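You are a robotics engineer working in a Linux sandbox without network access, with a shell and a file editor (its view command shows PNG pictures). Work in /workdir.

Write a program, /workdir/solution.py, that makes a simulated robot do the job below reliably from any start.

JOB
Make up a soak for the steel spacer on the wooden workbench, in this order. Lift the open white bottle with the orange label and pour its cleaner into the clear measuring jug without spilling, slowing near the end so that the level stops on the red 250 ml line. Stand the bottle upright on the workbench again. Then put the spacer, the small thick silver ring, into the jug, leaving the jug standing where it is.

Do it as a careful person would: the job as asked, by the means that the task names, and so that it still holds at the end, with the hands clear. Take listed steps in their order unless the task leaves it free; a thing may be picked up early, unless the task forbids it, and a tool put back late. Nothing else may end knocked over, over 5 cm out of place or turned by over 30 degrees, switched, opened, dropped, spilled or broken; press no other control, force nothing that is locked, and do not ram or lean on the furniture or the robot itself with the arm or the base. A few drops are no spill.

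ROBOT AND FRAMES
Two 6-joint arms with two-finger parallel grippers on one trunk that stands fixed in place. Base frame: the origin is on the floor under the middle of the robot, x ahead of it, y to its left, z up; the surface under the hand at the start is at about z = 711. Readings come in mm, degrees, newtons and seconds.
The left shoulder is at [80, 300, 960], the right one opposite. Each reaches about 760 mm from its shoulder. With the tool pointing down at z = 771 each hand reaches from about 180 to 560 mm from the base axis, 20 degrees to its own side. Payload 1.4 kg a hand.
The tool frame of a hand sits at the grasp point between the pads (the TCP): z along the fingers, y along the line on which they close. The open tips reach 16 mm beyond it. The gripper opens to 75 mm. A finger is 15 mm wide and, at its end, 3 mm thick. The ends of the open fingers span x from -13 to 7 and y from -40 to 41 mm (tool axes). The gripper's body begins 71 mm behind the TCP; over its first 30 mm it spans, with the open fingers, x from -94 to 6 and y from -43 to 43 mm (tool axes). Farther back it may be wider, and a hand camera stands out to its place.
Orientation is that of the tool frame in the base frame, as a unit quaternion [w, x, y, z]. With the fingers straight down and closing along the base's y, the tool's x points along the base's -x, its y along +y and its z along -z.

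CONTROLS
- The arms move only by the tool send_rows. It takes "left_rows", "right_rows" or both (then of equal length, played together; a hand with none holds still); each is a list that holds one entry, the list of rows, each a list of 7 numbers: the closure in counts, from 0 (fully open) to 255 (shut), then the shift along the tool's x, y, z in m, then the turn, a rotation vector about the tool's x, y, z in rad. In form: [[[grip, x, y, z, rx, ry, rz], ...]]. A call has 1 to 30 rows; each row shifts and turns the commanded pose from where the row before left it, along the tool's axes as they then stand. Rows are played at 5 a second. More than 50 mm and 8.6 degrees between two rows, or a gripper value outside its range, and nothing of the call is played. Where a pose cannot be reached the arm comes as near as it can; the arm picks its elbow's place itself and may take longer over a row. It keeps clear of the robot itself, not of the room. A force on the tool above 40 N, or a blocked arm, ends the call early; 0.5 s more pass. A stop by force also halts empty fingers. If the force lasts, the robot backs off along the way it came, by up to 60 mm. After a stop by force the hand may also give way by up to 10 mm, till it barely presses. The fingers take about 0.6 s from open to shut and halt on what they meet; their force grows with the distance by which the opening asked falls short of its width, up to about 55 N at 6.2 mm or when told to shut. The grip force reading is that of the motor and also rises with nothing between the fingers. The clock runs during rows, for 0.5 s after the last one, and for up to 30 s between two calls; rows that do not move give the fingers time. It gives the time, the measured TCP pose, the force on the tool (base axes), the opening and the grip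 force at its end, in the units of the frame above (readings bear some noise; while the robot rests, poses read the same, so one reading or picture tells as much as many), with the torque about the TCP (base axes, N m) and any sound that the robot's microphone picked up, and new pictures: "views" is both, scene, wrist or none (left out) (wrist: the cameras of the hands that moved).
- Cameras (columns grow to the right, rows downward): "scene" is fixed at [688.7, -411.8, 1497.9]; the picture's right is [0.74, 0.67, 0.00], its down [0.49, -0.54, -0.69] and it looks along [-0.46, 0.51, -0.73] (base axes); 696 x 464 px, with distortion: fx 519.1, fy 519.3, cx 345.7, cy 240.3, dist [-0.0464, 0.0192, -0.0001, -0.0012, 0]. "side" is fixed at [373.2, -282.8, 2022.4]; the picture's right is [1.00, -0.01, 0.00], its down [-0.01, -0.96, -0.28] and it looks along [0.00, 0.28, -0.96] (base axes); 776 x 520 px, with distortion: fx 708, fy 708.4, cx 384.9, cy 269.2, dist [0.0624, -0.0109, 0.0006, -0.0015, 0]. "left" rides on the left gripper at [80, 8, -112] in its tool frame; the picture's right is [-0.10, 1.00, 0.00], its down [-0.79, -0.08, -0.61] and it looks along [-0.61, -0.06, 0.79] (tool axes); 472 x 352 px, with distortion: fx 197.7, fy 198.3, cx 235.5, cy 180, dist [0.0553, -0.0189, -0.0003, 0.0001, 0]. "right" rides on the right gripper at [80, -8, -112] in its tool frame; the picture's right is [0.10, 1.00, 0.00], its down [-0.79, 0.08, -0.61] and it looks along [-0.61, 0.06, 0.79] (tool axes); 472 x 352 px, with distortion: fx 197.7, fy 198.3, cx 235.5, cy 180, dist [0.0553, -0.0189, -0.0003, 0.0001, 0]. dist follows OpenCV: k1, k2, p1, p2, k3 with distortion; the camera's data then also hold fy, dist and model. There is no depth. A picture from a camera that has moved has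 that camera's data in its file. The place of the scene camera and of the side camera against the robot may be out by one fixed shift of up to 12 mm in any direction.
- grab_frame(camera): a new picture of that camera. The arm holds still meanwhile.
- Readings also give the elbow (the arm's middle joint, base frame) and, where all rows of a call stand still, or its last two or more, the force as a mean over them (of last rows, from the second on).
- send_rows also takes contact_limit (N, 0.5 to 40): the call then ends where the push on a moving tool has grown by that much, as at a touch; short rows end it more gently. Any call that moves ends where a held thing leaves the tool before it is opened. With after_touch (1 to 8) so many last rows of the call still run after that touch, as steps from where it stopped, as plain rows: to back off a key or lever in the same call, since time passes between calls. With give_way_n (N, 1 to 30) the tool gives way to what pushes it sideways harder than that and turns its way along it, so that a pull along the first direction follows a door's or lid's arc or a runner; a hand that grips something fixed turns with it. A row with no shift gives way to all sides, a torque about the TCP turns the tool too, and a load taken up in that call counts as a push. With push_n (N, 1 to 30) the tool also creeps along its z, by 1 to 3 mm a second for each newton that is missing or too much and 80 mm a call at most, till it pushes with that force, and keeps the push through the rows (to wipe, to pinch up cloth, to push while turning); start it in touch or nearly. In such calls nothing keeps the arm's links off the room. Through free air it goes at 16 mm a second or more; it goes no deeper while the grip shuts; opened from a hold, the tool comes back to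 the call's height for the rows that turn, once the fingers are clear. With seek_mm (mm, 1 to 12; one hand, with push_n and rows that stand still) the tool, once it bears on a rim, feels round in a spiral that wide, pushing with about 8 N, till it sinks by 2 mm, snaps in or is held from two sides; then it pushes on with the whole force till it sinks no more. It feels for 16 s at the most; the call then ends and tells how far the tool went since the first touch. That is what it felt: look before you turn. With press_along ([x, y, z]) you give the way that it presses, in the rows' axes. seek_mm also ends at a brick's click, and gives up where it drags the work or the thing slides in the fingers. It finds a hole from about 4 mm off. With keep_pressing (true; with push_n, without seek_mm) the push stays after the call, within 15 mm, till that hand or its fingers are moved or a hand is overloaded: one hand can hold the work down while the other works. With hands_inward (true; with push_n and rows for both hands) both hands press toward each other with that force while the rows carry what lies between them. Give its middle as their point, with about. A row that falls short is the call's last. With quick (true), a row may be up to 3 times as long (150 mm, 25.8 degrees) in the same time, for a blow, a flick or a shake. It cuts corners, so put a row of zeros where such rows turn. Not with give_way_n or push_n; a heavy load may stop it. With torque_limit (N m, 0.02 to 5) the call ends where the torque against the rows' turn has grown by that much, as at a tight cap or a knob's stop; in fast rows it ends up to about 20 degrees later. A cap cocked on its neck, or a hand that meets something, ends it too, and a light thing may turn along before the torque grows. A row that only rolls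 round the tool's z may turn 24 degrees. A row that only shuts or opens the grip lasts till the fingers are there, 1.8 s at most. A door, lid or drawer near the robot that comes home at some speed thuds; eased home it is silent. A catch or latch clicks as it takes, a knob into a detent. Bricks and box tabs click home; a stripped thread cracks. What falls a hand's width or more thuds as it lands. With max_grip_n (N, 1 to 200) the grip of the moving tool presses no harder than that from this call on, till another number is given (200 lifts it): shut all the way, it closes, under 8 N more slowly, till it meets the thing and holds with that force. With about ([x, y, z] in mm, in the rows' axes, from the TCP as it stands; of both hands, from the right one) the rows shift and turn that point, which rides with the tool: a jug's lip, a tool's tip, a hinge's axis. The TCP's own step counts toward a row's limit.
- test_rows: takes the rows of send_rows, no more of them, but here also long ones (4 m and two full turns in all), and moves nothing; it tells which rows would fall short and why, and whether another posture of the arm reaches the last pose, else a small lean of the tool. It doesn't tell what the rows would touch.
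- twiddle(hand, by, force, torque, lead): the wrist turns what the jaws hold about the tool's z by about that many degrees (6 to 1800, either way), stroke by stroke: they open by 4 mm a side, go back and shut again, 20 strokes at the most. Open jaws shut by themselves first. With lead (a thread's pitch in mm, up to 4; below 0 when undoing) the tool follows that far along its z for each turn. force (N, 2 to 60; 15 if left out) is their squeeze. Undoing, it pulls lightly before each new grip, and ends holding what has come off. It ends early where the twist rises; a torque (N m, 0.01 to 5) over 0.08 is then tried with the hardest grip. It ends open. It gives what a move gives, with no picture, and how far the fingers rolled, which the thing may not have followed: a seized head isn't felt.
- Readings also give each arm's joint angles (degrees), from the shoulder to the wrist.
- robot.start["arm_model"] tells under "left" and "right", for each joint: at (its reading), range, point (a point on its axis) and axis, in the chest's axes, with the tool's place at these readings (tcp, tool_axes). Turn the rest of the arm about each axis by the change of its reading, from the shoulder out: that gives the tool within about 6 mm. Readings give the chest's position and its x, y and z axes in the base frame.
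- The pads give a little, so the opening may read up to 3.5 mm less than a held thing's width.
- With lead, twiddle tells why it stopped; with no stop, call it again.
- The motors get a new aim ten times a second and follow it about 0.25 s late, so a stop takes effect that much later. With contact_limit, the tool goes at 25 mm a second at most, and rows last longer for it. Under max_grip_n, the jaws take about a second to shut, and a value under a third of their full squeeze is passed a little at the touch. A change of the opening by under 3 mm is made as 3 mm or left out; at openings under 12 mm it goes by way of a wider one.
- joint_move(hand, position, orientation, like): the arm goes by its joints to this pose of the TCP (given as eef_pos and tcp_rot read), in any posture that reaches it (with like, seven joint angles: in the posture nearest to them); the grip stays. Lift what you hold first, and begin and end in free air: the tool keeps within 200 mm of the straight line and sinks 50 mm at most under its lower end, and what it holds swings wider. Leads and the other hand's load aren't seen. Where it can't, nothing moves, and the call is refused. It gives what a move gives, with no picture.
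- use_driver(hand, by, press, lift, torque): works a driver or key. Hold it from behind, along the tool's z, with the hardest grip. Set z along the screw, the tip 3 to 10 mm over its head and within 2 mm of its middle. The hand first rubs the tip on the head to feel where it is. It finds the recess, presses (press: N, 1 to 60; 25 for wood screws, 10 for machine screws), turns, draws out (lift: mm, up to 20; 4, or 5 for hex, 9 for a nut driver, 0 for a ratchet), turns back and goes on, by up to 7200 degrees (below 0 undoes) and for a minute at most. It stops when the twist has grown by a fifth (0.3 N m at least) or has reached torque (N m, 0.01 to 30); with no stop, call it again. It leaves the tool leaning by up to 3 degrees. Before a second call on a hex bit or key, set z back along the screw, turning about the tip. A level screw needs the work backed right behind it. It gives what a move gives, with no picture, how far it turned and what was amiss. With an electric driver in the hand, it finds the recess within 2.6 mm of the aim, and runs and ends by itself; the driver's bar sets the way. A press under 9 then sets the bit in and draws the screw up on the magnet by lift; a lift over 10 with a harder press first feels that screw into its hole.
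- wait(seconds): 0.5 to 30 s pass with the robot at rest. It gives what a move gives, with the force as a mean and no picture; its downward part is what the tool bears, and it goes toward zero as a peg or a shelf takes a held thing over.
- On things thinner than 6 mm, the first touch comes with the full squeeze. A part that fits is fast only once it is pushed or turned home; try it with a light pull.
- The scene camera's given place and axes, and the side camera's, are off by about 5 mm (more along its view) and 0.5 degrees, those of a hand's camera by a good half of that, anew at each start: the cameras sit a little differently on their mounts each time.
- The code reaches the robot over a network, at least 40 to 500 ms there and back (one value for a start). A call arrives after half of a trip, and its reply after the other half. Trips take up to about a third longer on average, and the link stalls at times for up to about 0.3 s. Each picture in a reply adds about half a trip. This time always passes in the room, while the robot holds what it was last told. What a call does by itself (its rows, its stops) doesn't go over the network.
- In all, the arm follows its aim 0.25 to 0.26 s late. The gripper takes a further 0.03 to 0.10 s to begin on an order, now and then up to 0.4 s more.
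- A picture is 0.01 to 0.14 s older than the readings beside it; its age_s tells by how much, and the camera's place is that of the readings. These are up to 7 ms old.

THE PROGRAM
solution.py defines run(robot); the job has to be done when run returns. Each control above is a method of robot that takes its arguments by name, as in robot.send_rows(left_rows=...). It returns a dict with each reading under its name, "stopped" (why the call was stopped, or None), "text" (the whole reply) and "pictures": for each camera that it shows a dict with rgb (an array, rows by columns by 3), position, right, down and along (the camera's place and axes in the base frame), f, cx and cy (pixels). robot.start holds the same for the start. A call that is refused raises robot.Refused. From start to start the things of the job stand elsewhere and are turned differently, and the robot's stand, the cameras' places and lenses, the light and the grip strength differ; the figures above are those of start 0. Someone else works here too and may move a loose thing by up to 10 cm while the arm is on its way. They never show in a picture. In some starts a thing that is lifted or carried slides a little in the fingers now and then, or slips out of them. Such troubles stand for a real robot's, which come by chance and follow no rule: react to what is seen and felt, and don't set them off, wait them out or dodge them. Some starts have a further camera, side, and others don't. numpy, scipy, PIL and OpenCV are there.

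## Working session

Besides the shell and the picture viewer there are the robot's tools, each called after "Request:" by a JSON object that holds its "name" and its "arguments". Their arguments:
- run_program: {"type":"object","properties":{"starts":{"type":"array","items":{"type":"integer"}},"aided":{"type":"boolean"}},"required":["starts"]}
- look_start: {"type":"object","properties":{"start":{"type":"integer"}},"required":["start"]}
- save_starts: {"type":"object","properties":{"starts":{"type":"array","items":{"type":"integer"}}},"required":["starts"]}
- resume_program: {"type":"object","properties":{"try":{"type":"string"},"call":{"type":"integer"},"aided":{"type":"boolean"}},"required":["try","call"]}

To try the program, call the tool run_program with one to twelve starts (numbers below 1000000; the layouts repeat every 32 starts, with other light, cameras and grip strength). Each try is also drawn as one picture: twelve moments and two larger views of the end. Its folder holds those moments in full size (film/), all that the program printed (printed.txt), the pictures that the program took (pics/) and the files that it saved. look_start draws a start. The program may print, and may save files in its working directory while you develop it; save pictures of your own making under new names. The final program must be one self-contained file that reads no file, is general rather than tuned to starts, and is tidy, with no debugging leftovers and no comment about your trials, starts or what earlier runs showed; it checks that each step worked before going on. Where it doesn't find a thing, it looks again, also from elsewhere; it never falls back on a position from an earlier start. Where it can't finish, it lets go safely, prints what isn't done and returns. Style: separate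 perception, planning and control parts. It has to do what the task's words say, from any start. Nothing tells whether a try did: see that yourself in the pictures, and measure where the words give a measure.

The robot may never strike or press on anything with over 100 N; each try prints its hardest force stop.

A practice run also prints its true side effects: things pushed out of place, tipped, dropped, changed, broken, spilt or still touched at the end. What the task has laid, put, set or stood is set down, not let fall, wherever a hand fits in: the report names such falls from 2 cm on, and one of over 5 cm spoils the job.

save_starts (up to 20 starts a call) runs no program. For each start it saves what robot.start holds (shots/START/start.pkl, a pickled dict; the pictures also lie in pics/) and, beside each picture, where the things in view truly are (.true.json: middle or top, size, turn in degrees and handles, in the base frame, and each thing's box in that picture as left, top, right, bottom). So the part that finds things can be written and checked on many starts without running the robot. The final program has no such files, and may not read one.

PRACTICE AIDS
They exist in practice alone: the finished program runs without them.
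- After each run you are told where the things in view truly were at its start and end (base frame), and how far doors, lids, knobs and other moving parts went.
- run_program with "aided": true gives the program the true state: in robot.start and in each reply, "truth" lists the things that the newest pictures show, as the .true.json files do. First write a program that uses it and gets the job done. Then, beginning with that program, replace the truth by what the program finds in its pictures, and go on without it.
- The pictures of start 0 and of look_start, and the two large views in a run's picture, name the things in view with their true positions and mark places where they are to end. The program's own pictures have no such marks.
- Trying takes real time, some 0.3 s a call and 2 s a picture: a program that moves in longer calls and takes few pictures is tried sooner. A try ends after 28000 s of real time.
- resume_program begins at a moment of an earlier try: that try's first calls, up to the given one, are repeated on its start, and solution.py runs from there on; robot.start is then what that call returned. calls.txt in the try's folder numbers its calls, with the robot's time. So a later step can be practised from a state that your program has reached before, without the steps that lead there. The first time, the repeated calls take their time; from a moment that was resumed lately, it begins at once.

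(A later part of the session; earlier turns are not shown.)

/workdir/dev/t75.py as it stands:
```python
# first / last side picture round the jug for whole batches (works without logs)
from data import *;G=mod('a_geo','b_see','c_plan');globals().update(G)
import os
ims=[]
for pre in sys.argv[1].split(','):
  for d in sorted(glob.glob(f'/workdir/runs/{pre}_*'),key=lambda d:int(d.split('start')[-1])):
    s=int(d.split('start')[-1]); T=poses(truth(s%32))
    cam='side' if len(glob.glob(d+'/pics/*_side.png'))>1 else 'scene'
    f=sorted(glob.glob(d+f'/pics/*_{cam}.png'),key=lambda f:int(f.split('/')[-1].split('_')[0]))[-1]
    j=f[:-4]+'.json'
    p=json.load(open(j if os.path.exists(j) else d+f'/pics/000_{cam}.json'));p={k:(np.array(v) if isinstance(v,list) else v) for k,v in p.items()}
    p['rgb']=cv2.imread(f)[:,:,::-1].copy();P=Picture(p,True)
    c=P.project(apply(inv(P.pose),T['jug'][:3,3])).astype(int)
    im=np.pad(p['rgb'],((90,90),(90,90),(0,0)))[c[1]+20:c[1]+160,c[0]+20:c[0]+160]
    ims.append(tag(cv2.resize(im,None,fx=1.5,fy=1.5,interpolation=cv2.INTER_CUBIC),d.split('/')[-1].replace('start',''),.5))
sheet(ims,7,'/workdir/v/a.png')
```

Request:
{"name": "run_program", "arguments": {"starts": [234,235,236,237,238,239,240,241]}}

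```text
start 234: the program ran to its end; ended at 263 s after 238 calls; force stops 0; side effects: none; picture: runs/046_start234/film.png
truly, at the start (base frame, mm): bath cleaner bottle middle [493.0, -81.0, 835.0], turned -21.0 degrees; measuring jug middle [518.0, 79.0, 783.0], turned 18.0 degrees; wooden workbench top [710.0, -37.0, 711.0], turned -90.0 degrees; thick steel spacer middle [451.0, 305.0, 720.0], turned -4.0 degrees; lid middle [550.0, -330.0, 723.0], turned -90.0 degrees; red bar bush middle [670.0, -300.0, 733.0], turned -90.0 degrees; red bar bush middle [660.0, -210.0, 733.0], turned -90.0 degrees; vice jaw middle [360.0, -620.0, 781.0], slid to 0.0 (shut 0.0, open 80.0); long end link nut middle [650.0, 95.0, 759.0], turned -90.0 degrees; vice screw bar middle [285.0, -620.0, 757.0], turned to 0.0 degrees (shut 0.0, open 200.0); two-core probe lead middle [718.0, 393.0, 714.0]; red test probe middle [650.0, 553.0, 722.0], turned 90.0 degrees; steel parts dish middle [640.0, -570.0, 732.0], turned -90.0 degrees; grease tub lid middle [780.0, -380.0, 760.0], turned -90.0 degrees; long end link middle [650.0, -6.0, 742.0], turned -90.0 degrees; short end link nut middle [715.0, -60.0, 759.0], turned 90.0 degrees
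truly, at the end (base frame, mm): bath cleaner bottle middle [506.0, -79.0, 835.0], turned 64.0 degrees; measuring jug middle [518.0, 79.0, 783.0], turned 18.0 degrees; wooden workbench top [710.0, -37.0, 711.0], turned -90.0 degrees; thick steel spacer middle [506.0, 79.0, 724.0], turned -29.0 degrees; vice screw bar middle [285.0, -620.0, 757.0], turned to 0.0 degrees (shut 0.0, open 200.0); vice jaw middle [360.0, -620.0, 781.0], slid to 0.0 (shut 0.0, open 80.0)
truly, parts that move: vice jaw slides from 0 (shut) to 80 (open) mm: 0 at the start, 0 to 0 on the way, 0 at the end; vice screw bar turns from 0 (shut) to 200 (open) degrees: 0 at the start, 0 to 0 on the way, 0 at the end; parts bath run key slides from 0 (shut) to 2 (open) mm: -0 at the start, -0 to -0 on the way, -0 at the end; parts scale tare button slides from 0 (shut) to 2 (open) mm: -0 at the start, -0 to -0 on the way, -0 at the end; test supply power key slides from 0 (shut) to 2 (open) mm: -0 at the start, -0 to -0 on the way, -0 at the end
The jug holds 244 ml.

start 235: the program ran to its end; ended at 214 s after 235 calls; force stops 0; side effects: none; picture: runs/046_start235/film.png
truly, at the start (base frame, mm): bath cleaner bottle middle [380.0, -233.0, 835.0], turned 38.0 degrees; measuring jug middle [411.0, -41.0, 783.0], turned 106.0 degrees; wooden workbench top [660.0, -87.0, 711.0], turned -90.0 degrees; thick steel spacer middle [390.0, 139.0, 720.0], turned -16.0 degrees; lid middle [500.0, -380.0, 723.0], turned -90.0 degrees; red bar bush middle [610.0, -260.0, 733.0], turned -90.0 degrees; red bar bush middle [620.0, -350.0, 733.0], turned -90.0 degrees; short end link nut middle [665.0, -110.0, 759.0], turned 90.0 degrees; grease tub lid middle [730.0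, -430.0, 760.0], turned -90.0 degrees; grease tub middle [730.0, -430.0, 736.0], turned -90.0 degrees; long end link middle [600.0, -56.0, 742.0], turned -90.0 degrees; two-core probe lead middle [668.0, 343.0, 714.0]; red test probe middle [600.0, 503.0, 722.0], turned 90.0 degrees; short end link middle [665.0, -34.0, 742.0], turned 90.0 degrees; parts bath run key middle [789.0, -178.0, 741.0], slid to -0.0 (shut 0.0, open 2.0); long end link nut middle [600.0, 45.0, 759.0], turned -90.0 degrees
truly, at the end (base frame, mm): bath cleaner bottle middle [387.0, -232.0, 835.0], turned 51.0 degrees; measuring jug middle [411.0, -41.0, 783.0], turned 106.0 degrees; wooden workbench top [660.0, -87.0, 711.0], turned -90.0 degrees; thick steel spacer middle [417.0, -58.0, 724.0], turned -64.0 degrees; lid middle [500.0, -380.0, 723.0], turned -90.0 degrees; vice jaw middle [310.0, -670.0, 781.0], slid to 0.0 (shut 0.0, open 80.0); vice screw bar middle [235.0, -670.0, 757.0], turned to 0.0 degrees (shut 0.0, open 200.0); red bar bush middle [620.0, -350.0, 733.0], turned -90.0 degrees; red test probe middle [600.0, 503.0, 722.0], turned 90.0 degrees; red bar bush middle [610.0, -260.0, 733.0], turned -90.0 degrees
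truly, parts that move: parts bath run key slides from 0 (shut) to 2 (open) mm: -0 at the start, -0 to -0 on the way, -0 at the end; vice jaw slides from 0 (shut) to 80 (open) mm: 0 at the start, 0 to 0 on the way, 0 at the end; vice screw bar turns from 0 (shut) to 200 (open) degrees: 0 at the start, 0 to 0 on the way, 0 at the end; test supply power key slides from 0 (shut) to 2 (open) mm: -0 at the start, -0 to -0 on the way, -0 at the end; parts scale tare button slides from 0 (shut) to 2 (open) mm: -0 at the start, -0 to -0 on the way, -0 at the end
The jug holds 246 ml.

start 236: the program ran to its end; ended at 300 s after 230 calls; force stops 0; side effects: none; picture: runs/046_start236/film.png
truly, at the start (base frame, mm): bath cleaner bottle middle [379.0, -146.0, 835.0], turned -81.0 degrees; measuring jug middle [449.0, 21.0, 783.0], turned 13.0 degrees; wooden workbench top [710.0, -87.0, 711.0], turned -90.0 degrees; thick steel spacer middle [403.0, 176.0, 720.0], turned 96.0 degrees; lid middle [550.0, -380.0, 723.0], turned -90.0 degrees; red bar bush middle [660.0, -260.0, 733.0], turned -90.0 degrees; red bar bush middle [670.0, -350.0, 733.0], turned -90.0 degrees; red test probe middle [650.0, 503.0, 722.0], turned 90.0 degrees; two-core probe lead middle [718.0, 343.0, 714.0]; long end link nut middle [650.0, 45.0, 759.0], turned -90.0 degrees; vice jaw middle [360.0, -670.0, 781.0], slid to 0.0 (shut 0.0, open 80.0); short end link nut middle [715.0, -110.0, 759.0], turned 90.0 degrees; long end link middle [650.0, -56.0, 742.0], turned -90.0 degrees; vice screw bar middle [285.0, -670.0, 757.0], turned to 0.0 degrees (shut 0.0, open 200.0); grease tub lid middle [780.0, -430.0, 760.0], turned -90.0 degrees; grease tub middle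 [780.0, -430.0, 736.0], turned -90.0 degrees
truly, at the end (base frame, mm): bath cleaner bottle middle [387.0, -147.0, 835.0], turned -106.0 degrees; measuring jug middle [449.0, 21.0, 783.0], turned 13.0 degrees; wooden workbench top [710.0, -87.0, 711.0], turned -90.0 degrees; thick steel spacer middle [411.0, 33.0, 724.0], turned 125.0 degrees; vice jaw middle [360.0, -670.0, 781.0], slid to 0.0 (shut 0.0, open 80.0); vice screw bar middle [285.0, -670.0, 757.0], turned to 0.0 degrees (shut 0.0, open 200.0); lid middle [550.0, -380.0, 723.0], turned -90.0 degrees
truly, parts that move: vice jaw slides from 0 (shut) to 80 (open) mm: 0 at the start, 0 to 0 on the way, 0 at the end; vice screw bar turns from 0 (shut) to 200 (open) degrees: 0 at the start, 0 to 0 on the way, 0 at the end; parts scale tare button slides from 0 (shut) to 2 (open) mm: -0 at the start, -0 to -0 on the way, -0 at the end
The jug holds 246 ml.

start 237: the program ran to its end; ended at 259 s after 244 calls; force stops 0; side effects: none; picture: runs/046_start237/film.png
truly, at the start (base frame, mm): bath cleaner bottle middle [372.0, -192.0, 835.0], turned 102.0 degrees; measuring jug middle [380.0, 57.0, 783.0], turned 163.0 degrees; wooden workbench top [660.0, -37.0, 711.0], turned -90.0 degrees; thick steel spacer middle [337.0, 187.0, 720.0], turned -179.0 degrees; lid middle [500.0, -330.0, 723.0], turned -90.0 degrees; red bar bush middle [620.0, -300.0, 733.0], turned -90.0 degrees; red bar bush middle [610.0, -210.0, 733.0], turned -90.0 degrees; long end link nut middle [600.0, 95.0, 759.0], turned -90.0 degrees; two-core probe lead middle [668.0, 393.0, 714.0]; vice jaw middle [310.0, -620.0, 781.0], slid to 0.0 (shut 0.0, open 80.0); red test probe middle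 [600.0, 553.0, 722.0], turned 90.0 degrees; grease tub lid middle [730.0, -380.0, 760.0], turned -90.0 degrees; steel parts dish middle [590.0, -570.0, 732.0], turned -90.0 degrees; grease tub middle [730.0, -380.0, 736.0], turned -90.0 degrees; short end link nut middle [665.0, -60.0, 759.0], turned 90.0 degrees; long end link middle [600.0, -6.0, 742.0], turned -90.0 degrees
truly, at the end (base frame, mm): bath cleaner bottle middle [383.0, -189.0, 835.0], turned 64.0 degrees; measuring jug middle [380.0, 57.0, 783.0], turned 163.0 degrees; wooden workbench top [660.0, -37.0, 711.0], turned -90.0 degrees; thick steel spacer middle [379.0, 63.0, 724.0], turned -152.0 degrees; vice jaw middle [310.0, -620.0, 781.0], slid to 0.0 (shut 0.0, open 80.0); vice screw bar middle [235.0, -620.0, 757.0], turned to 0.0 degrees (shut 0.0, open 200.0); lid middle [500.0, -330.0, 723.0], turned -90.0 degrees; steel parts dish middle [590.0, -570.0, 732.0], turned -90.0 degrees; red bar bush middle [620.0, -300.0, 733.0], turned -90.0 degrees; red test probe middle [600.0, 553.0, 722.0], turned 90.0 degrees
truly, parts that move: vice jaw slides from 0 (shut) to 80 (open) mm: 0 at the start, 0 to 0 on the way, 0 at the end; parts scale tare button slides from 0 (shut) to 2 (open) mm: -0 at the start, -0 to -0 on the way, -0 at the end; vice screw bar turns from 0 (shut) to 200 (open) degrees: 0 at the start, 0 to 0 on the way, 0 at the end; parts bath run key slides from 0 (shut) to 2 (open) mm: -0 at the start, -0 to -0 on the way, -0 at the end
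The jug holds 249 ml.

start 238: the program ran to its end; ended at 379 s after 291 calls; force stops 0; side effects: none; picture: runs/046_start238/film.png
truly, at the start (base frame, mm): bath cleaner bottle middle [383.0, -254.0, 835.0], turned 161.0 degrees; measuring jug middle [437.0, -89.0, 783.0], turned 76.0 degrees; wooden workbench top [660.0, -137.0, 711.0], turned -90.0 degrees; thick steel spacer middle [359.0, 84.0, 720.0], turned 134.0 degrees; red bar bush middle [610.0, -310.0, 733.0], turned -90.0 degrees; lid middle [500.0, -430.0, 723.0], turned -90.0 degrees; red bar bush middle [620.0, -400.0, 733.0], turned -90.0 degrees; short end link nut middle [665.0, -160.0, 759.0], turned 90.0 degrees; long end link middle [600.0, -106.0, 742.0], turned -90.0 degrees; red test probe middle [600.0, 453.0, 722.0], turned 90.0 degrees; short end link middle [665.0, -84.0, 742.0], turned 90.0 degrees; grease tub lid middle [730.0, -480.0, 760.0], turned -90.0 degrees; two-core probe lead middle [668.0, 293.0, 714.0]; parts bath run key middle [789.0, -228.0, 741.0], slid to -0.0 (shut 0.0, open 2.0); grease tub middle [730.0, -480.0, 736.0], turned -90.0 degrees; long end link nut middle [600.0, -5.0, 759.0], turned -90.0 degrees
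truly, at the end (base frame, mm): bath cleaner bottle middle [391.0, -256.0, 835.0], turned -145.0 degrees; measuring jug middle [437.0, -89.0, 783.0], turned 76.0 degrees; wooden workbench top [660.0, -137.0, 711.0], turned -90.0 degrees; thick steel spacer middle [425.0, -94.0, 724.0], turned 75.0 degrees; lid middle [500.0, -430.0, 723.0], turned -90.0 degrees; vice jaw middle [310.0, -720.0, 781.0], slid to 0.0 (shut 0.0, open 80.0); vice screw bar middle [235.0, -720.0, 757.0], turned to 0.0 degrees (shut 0.0, open 200.0); red test probe middle [600.0, 453.0, 722.0], turned 90.0 degrees; red bar bush middle [620.0, -400.0, 733.0], turned -90.0 degrees; red bar bush middle [610.0, -310.0, 733.0], turned -90.0 degrees
truly, parts that move: parts bath run key slides from 0 (shut) to 2 (open) mm: -0 at the start, -0 to -0 on the way, -0 at the end; vice jaw slides from 0 (shut) to 80 (open) mm: 0 at the start, 0 to 0 on the way, 0 at the end; test supply power key slides from 0 (shut) to 2 (open) mm: -0 at the start, -0 to -0 on the way, -0 at the end; vice screw bar turns from 0 (shut) to 200 (open) degrees: 0 at the start, 0 to 0 on the way, 0 at the end; parts scale tare button slides from 0 (shut) to 2 (open) mm: -0 at the start, -0 to -0 on the way, -0 at the end
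Starting the step again: a move ended early (stopped in row 5 (right hand): the held thing left the tool; the commanded pose is now the measured one).
The jug holds 245 ml.

start 239: the program ran to its end; ended at 409 s after 346 calls; force stops 0; side effects: none; picture: runs/046_start239/film.png
truly, at the start (base frame, mm): bath cleaner bottle middle [389.0, -263.0, 835.0], turned 115.0 degrees; measuring jug middle [456.0, -6.0, 783.0], turned 63.0 degrees; wooden workbench top [710.0, -87.0, 711.0], turned -90.0 degrees; thick steel spacer middle [482.0, 245.0, 720.0], turned -75.0 degrees; lid middle [550.0, -380.0, 723.0], turned -90.0 degrees; red bar bush middle [660.0, -260.0, 733.0], turned -90.0 degrees; red bar bush middle [670.0, -350.0, 733.0], turned -90.0 degrees; short end link nut middle [715.0, -110.0, 759.0], turned 90.0 degrees; grease tub lid middle [780.0, -430.0, 760.0], turned -90.0 degrees; long end link middle [650.0, -56.0, 742.0], turned -90.0 degrees; grease tub middle [780.0, -430.0, 736.0], turned -90.0 degrees; red test probe middle [650.0, 503.0, 722.0], turned 90.0 degrees; two-core probe lead middle [718.0, 343.0, 714.0]; short end link middle [715.0, -34.0, 742.0], turned 90.0 degrees; long end link nut middle [650.0, 45.0, 759.0], turned -90.0 degrees; steel parts dish middle [640.0, -620.0, 732.0], turned -90.0 degrees
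truly, at the end (base frame, mm): bath cleaner bottle middle [392.0, -269.0, 835.0], turned 55.0 degrees; measuring jug middle [456.0, -6.0, 783.0], turned 63.0 degrees; wooden workbench top [710.0, -87.0, 711.0], turned -90.0 degrees; thick steel spacer middle [442.0, -16.0, 724.0], turned -107.0 degrees; vice jaw middle [360.0, -670.0, 781.0], slid to 0.0 (shut 0.0, open 80.0); vice screw bar middle [285.0, -670.0, 757.0], turned to 0.0 degrees (shut 0.0, open 200.0); lid middle [550.0, -380.0, 723.0], turned -90.0 degrees
truly, parts that move: vice jaw slides from 0 (shut) to 80 (open) mm: 0 at the start, 0 to 0 on the way, 0 at the end; vice screw bar turns from 0 (shut) to 200 (open) degrees: 0 at the start, 0 to 0 on the way, 0 at the end; parts scale tare button slides from 0 (shut) to 2 (open) mm: -0 at the start, -0 to -0 on the way, -0 at the end; parts bath run key slides from 0 (shut) to 2 (open) mm: -0 at the start, -0 to -0 on the way, -0 at the end; test supply power key slides from 0 (shut) to 2 (open) mm: -0 at the start, -0 to -0 on the way, -0 at the end
Starting the step again: the bottle has slid down in the fingers.
Starting the step again: a move ended early (stopped in row 6 (right hand): the held thing left the tool; the commanded pose is now the measured one).
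The jug holds 244 ml.

start 240: the program ran to its end; ended at 234 s after 254 calls; force stops 0; side effects: none; picture: runs/046_start240/film.png
truly, at the start (base frame, mm): bath cleaner bottle middle [371.0, -299.0, 835.0], turned 98.0 degrees; measuring jug middle [445.0, -47.0, 783.0], turned -120.0 degrees; wooden workbench top [660.0, -87.0, 711.0], turned -90.0 degrees; thick steel spacer middle [466.0, 312.0, 720.0], turned 76.0 degrees; lid middle [500.0, -380.0, 723.0], turned -90.0 degrees; red bar bush middle [610.0, -260.0, 733.0], turned -90.0 degrees; red bar bush middle [620.0, -350.0, 733.0], turned -90.0 degrees; short end link nut middle [665.0, -110.0, 759.0], turned 90.0 degrees; grease tub lid middle [730.0, -430.0, 760.0], turned -90.0 degrees; grease tub middle [730.0, -430.0, 736.0], turned -90.0 degrees; long end link middle [600.0, -56.0, 742.0], turned -90.0 degrees; two-core probe lead middle [668.0, 343.0, 714.0]; red test probe middle [600.0, 503.0, 722.0], turned 90.0 degrees; short end link middle [665.0, -34.0, 742.0], turned 90.0 degrees; parts bath run key middle [789.0, -178.0, 741.0], slid to -0.0 (shut 0.0, open 2.0); long end link nut middle [600.0, 45.0, 759.0], turned -90.0 degrees
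truly, at the end (base frame, mm): bath cleaner bottle middle [390.0, -293.0, 835.0], turned 44.0 degrees; measuring jug middle [445.0, -47.0, 783.0], turned -120.0 degrees; wooden workbench top [660.0, -87.0, 711.0], turned -90.0 degrees; thick steel spacer middle [443.0, -24.0, 724.0], turned 28.0 degrees; vice jaw middle [310.0, -670.0, 781.0], slid to 0.0 (shut 0.0, open 80.0); lid middle [500.0, -380.0, 723.0], turned -90.0 degrees; vice screw bar middle [235.0, -670.0, 757.0], turned to 0.0 degrees (shut 0.0, open 200.0); red test probe middle [600.0, 503.0, 722.0], turned 90.0 degrees; red bar bush middle [620.0, -350.0, 733.0], turned -90.0 degrees; red bar bush middle [610.0, -260.0, 733.0], turned -90.0 degrees
truly, parts that move: parts bath run key slides from 0 (shut) to 2 (open) mm: -0 at the start, -0 to -0 on the way, -0 at the end; vice jaw slides from 0 (shut) to 80 (open) mm: 0 at the start, 0 to 0 on the way, 0 at the end; vice screw bar turns from 0 (shut) to 200 (open) degrees: 0 at the start, 0 to 0 on the way, 0 at the end; test supply power key slides from 0 (shut) to 2 (open) mm: -0 at the start, -0 to -0 on the way, -0 at the end; parts scale tare button slides from 0 (shut) to 2 (open) mm: -0 at the start, -0 to -0 on the way, -0 at the end
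The jug holds 251 ml.

start 241: the program ran to its end; ended at 217 s after 219 calls; force stops 0; side effects: none; picture: runs/046_start241/film.png
truly, at the start (base frame, mm): bath cleaner bottle middle [333.0, -195.0, 835.0], turned -109.0 degrees; measuring jug middle [458.0, 8.0, 783.0], turned 67.0 degrees; wooden workbench top [660.0, -87.0, 711.0], turned -90.0 degrees; thick steel spacer middle [363.0, 190.0, 720.0], turned 70.0 degrees; lid middle [500.0, -380.0, 723.0], turned -90.0 degrees; red bar bush middle [610.0, -260.0, 733.0], turned -90.0 degrees; red bar bush middle [620.0, -350.0, 733.0], turned -90.0 degrees; two-core probe lead middle [668.0, 343.0, 714.0]; red test probe middle [600.0, 503.0, 722.0], turned 90.0 degrees; short end link nut middle [665.0, -110.0, 759.0], turned 90.0 degrees; long end link nut middle [600.0, 45.0, 759.0], turned -90.0 degrees; long end link middle [600.0, -56.0, 742.0], turned -90.0 degrees; grease tub lid middle [730.0, -430.0, 760.0], turned -90.0 degrees; grease tub middle [730.0, -430.0, 736.0], turned -90.0 degrees; short end link middle [665.0, -34.0, 742.0], turned 90.0 degrees; steel parts dish middle [590.0, -620.0, 732.0], turned -90.0 degrees
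truly, at the end (base frame, mm): bath cleaner bottle middle [341.0, -195.0, 835.0], turned -113.0 degrees; measuring jug middle [458.0, 8.0, 783.0], turned 67.0 degrees; wooden workbench top [660.0, -87.0, 711.0], turned -90.0 degrees; thick steel spacer middle [448.0, -3.0, 724.0], turned 43.0 degrees; lid middle [500.0, -380.0, 723.0], turned -90.0 degrees; vice jaw middle [310.0, -670.0, 781.0], slid to 0.0 (shut 0.0, open 80.0); red bar bush middle [620.0, -350.0, 733.0], turned -90.0 degrees; red test probe middle [600.0, 503.0, 722.0], turned 90.0 degrees; red bar bush middle [610.0, -260.0, 733.0], turned -90.0 degrees
truly, parts that move: vice screw bar turns from 0 (shut) to 200 (open) degrees: 0 at the start, 0 to 0 on the way, 0 at the end; test supply power key slides from 0 (shut) to 2 (open) mm: -0 at the start, -0 to -0 on the way, -0 at the end; parts scale tare button slides from 0 (shut) to 2 (open) mm: -0 at the start, -0 to -0 on the way, -0 at the end; parts bath run key slides from 0 (shut) to 2 (open) mm: -0 at the start, -0 to -0 on the way, -0 at the end; vice jaw slides from 0 (shut) to 80 (open) mm: 0 at the start, 0 to 0 on the way, 0 at the end
The jug holds 247 ml.
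```

```bash
cd /workdir/dev; cmp ../solution.py final_v2.py && echo same; python t75.py 046; cp ../v/a.png ../v/end046.png; python t90.py 046; cp ../v/a.png ../v/lev046.png; for d in ../runs/044_* ../runs/045_* ../runs/046_*; do echo "$(basename $d): $(tr '\n' '|' < $d/printed.txt | cut -c1-260)"; done
```

```text
same
234 said 244 fit q 0.50 | red 27.0 water 35.1 diff +8.0 mm redness 2 at 11 deg from the handle axis facing 84
235 said 246 fit q 0.51 | red 45.9 water 35.4 diff -10.6 mm redness 4 at 49 deg from the handle axis facing -2
236 said 246 fit q 0.54 | red 45.6 water 35.4 diff -10.2 mm redness 3 at 148 deg from the handle axis facing 91
237 said 249 fit q 0.49 | red 35.7 water 35.9 diff +0.2 mm redness 11 at -89 deg from the handle axis facing -59
238 said 245 fit q 0.46 | red 46.0 water 35.4 diff -10.6 mm redness 4 at 83 deg from the handle axis facing 28
239 said 244 fit q 0.50 | red 45.8 water 35.6 diff -10.2 mm redness 4 at -5 deg from the handle axis facing 43
240 said 251 fit q 0.46 | red 36.4 water 36.4 diff +0.1 mm redness 13 at -101 deg from the handle axis facing -135
241 said 247 fit q 0.51 | red 46.1 water 35.6 diff -10.5 mm redness 3 at 91 deg from the handle axis facing 37
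044_start210: The jug holds 246 ml.|
044_start211: The jug holds 244 ml.|
044_start212: The jug holds 246 ml.|
044_start213: The jug holds 255 ml.|
044_start214: The jug holds 245 ml.|
044_start215: The jug holds 253 ml.|
044_start216: The jug holds 247 ml.|
044_start217: The jug holds 245 ml.|
044_start218: The jug holds 245 ml.|
044_start219: Starting the step again: the bottle has slid down in the fingers.|The jug holds 246 ml.|Starting the step again: a move ended early (stopped in row 5 (left hand): the held thing left the tool; the commanded pose is now the measured one).|
044_start220: The jug holds 249 ml.|
044_start221: Starting the step again: the jug seems to have been moved.|Starting the step again: the jug seems to have been moved.|The jug holds 243 ml.|
045_start222: The jug holds 248 ml.|
045_start223: The jug holds 258 ml.|
045_start224: The jug holds 250 ml.|
045_start225: The jug holds 245 ml.|
045_start226: The jug holds 251 ml.|
045_start227: The jug holds 250 ml.|
045_start228: The jug holds 249 ml.|
045_start229: The jug holds 246 ml.|
045_start230: The jug holds 244 ml.|Starting the step again: a move ended early (stopped in row 3 (left hand): the held thing left the tool; the commanded pose is now the measured one).|
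045_start231: The jug holds 251 ml.|
045_start232: The jug holds 249 ml.|Starting the step again: a move ended early (stopped in row 5 (left hand): the held thing left the tool; the commanded pose is now the measured one).|
045_start233: Starting the step again: the bottle does not turn its flat sides to the fingers.|The jug holds 247 ml.|
046_start234: The jug holds 244 ml.|
046_start235: The jug holds 246 ml.|
046_start236: The jug holds 246 ml.|
046_start237: The jug holds 249 ml.|
046_start238: Starting the step again: a move ended early (stopped in row 5 (right hand): the held thing left the tool; the commanded pose is now the measured one).|The jug holds 245 ml.|
046_start239: Starting the step again: the bottle has slid down in the fingers.|Starting the step again: a move ended early (stopped in row 6 (right hand): the held thing left the tool; the commanded pose is now the measured one).|The jug holds 244 ml.|
046_start240: The jug holds 251 ml.|
046_start241: The jug holds 247 ml.|
```

View /workdir/v/lev045.png

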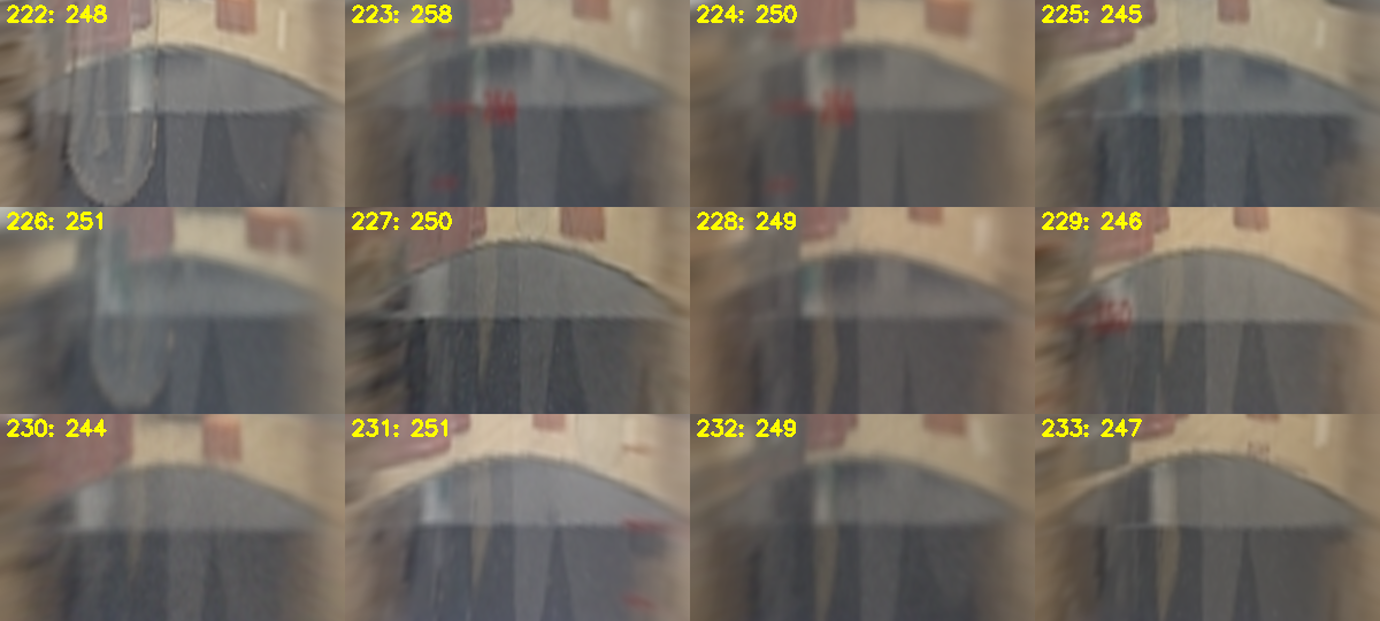

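View /workdir/runs/046_start239/film.png

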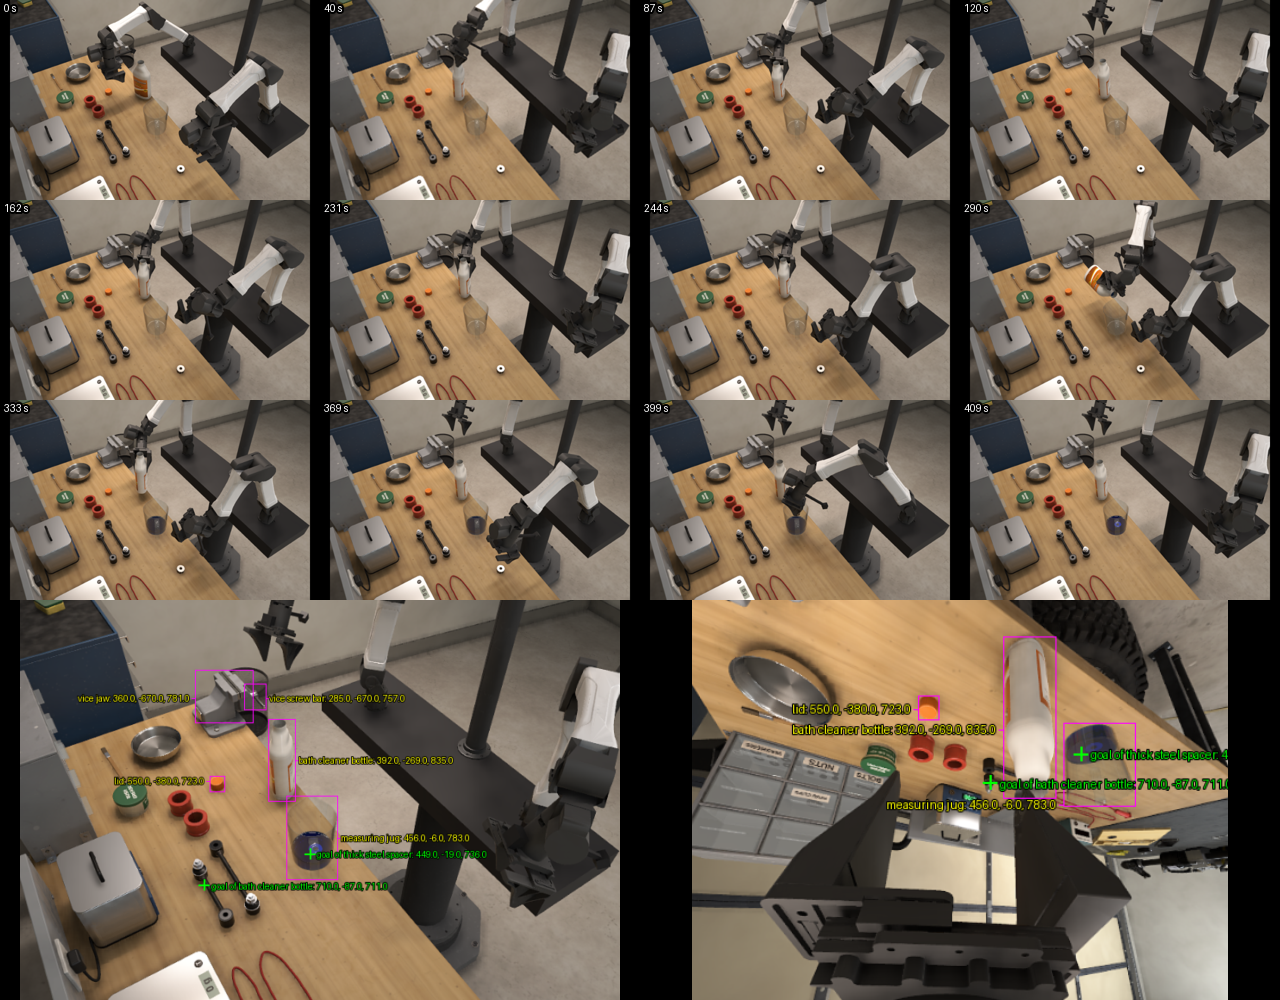

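View /workdir/runs/046_start238/film.png

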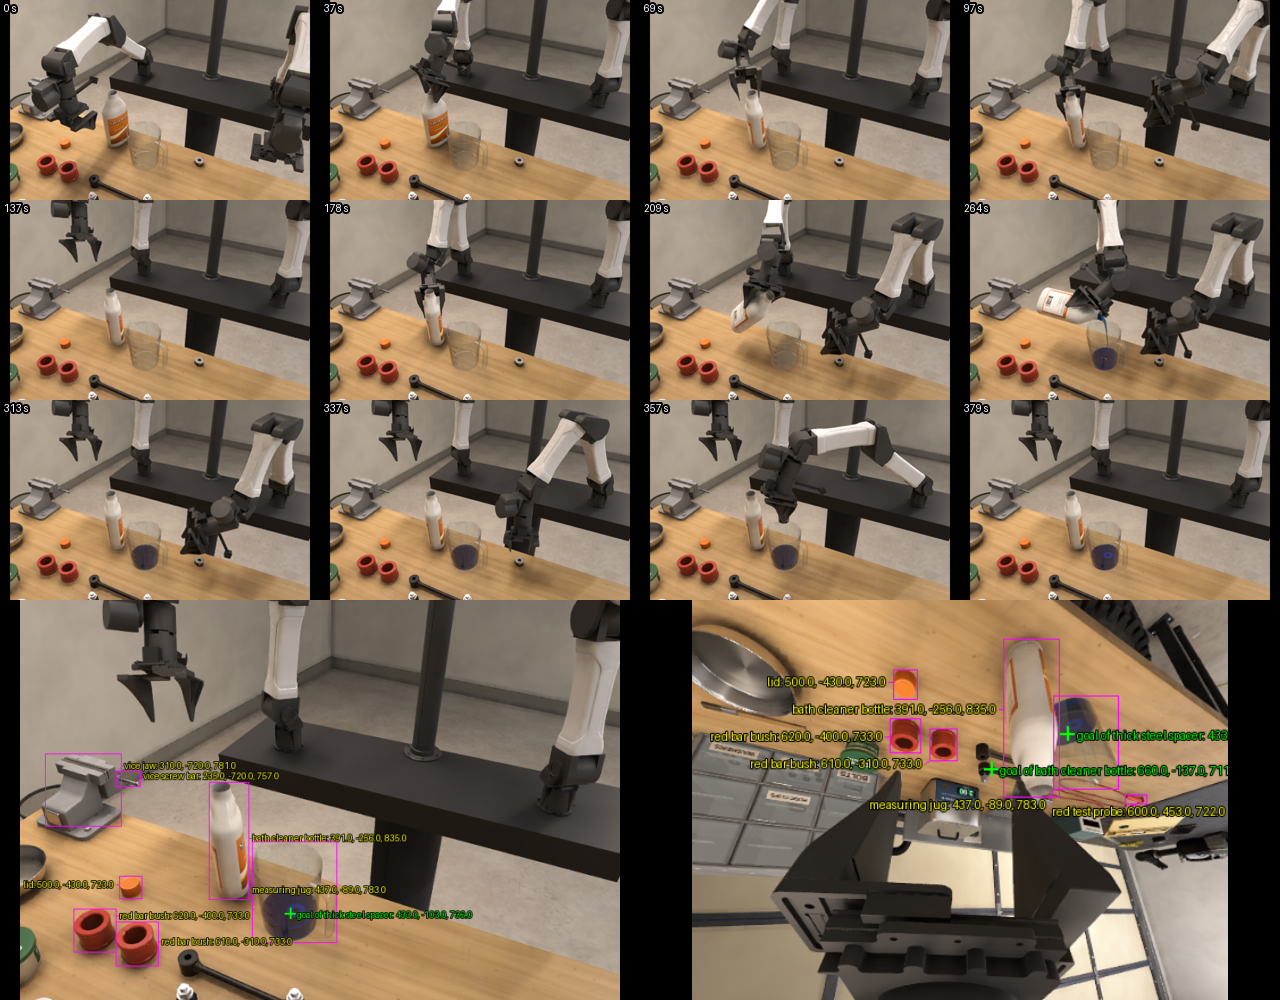

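View /workdir/v/end046.png

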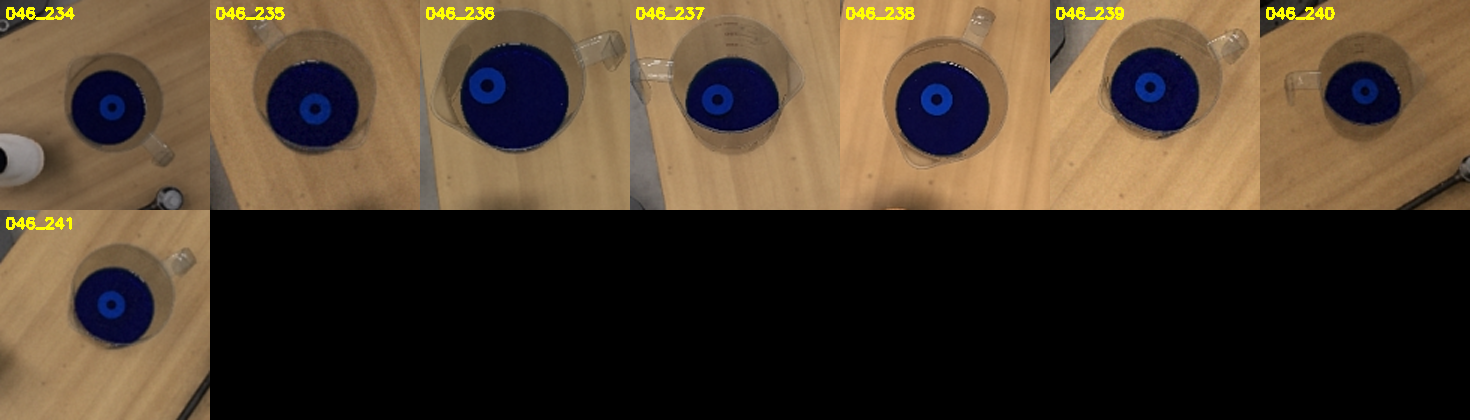

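View /workdir/v/lev046.png

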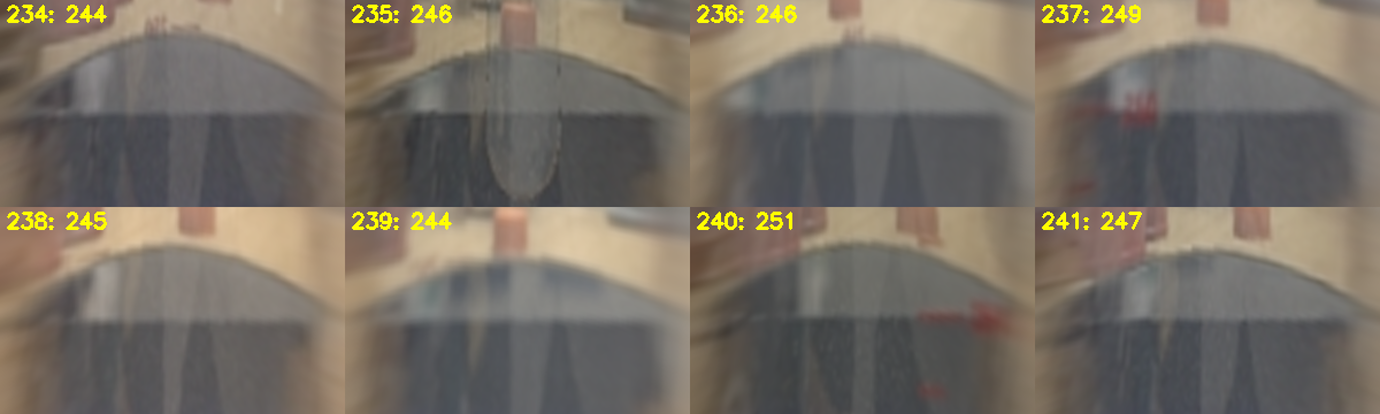

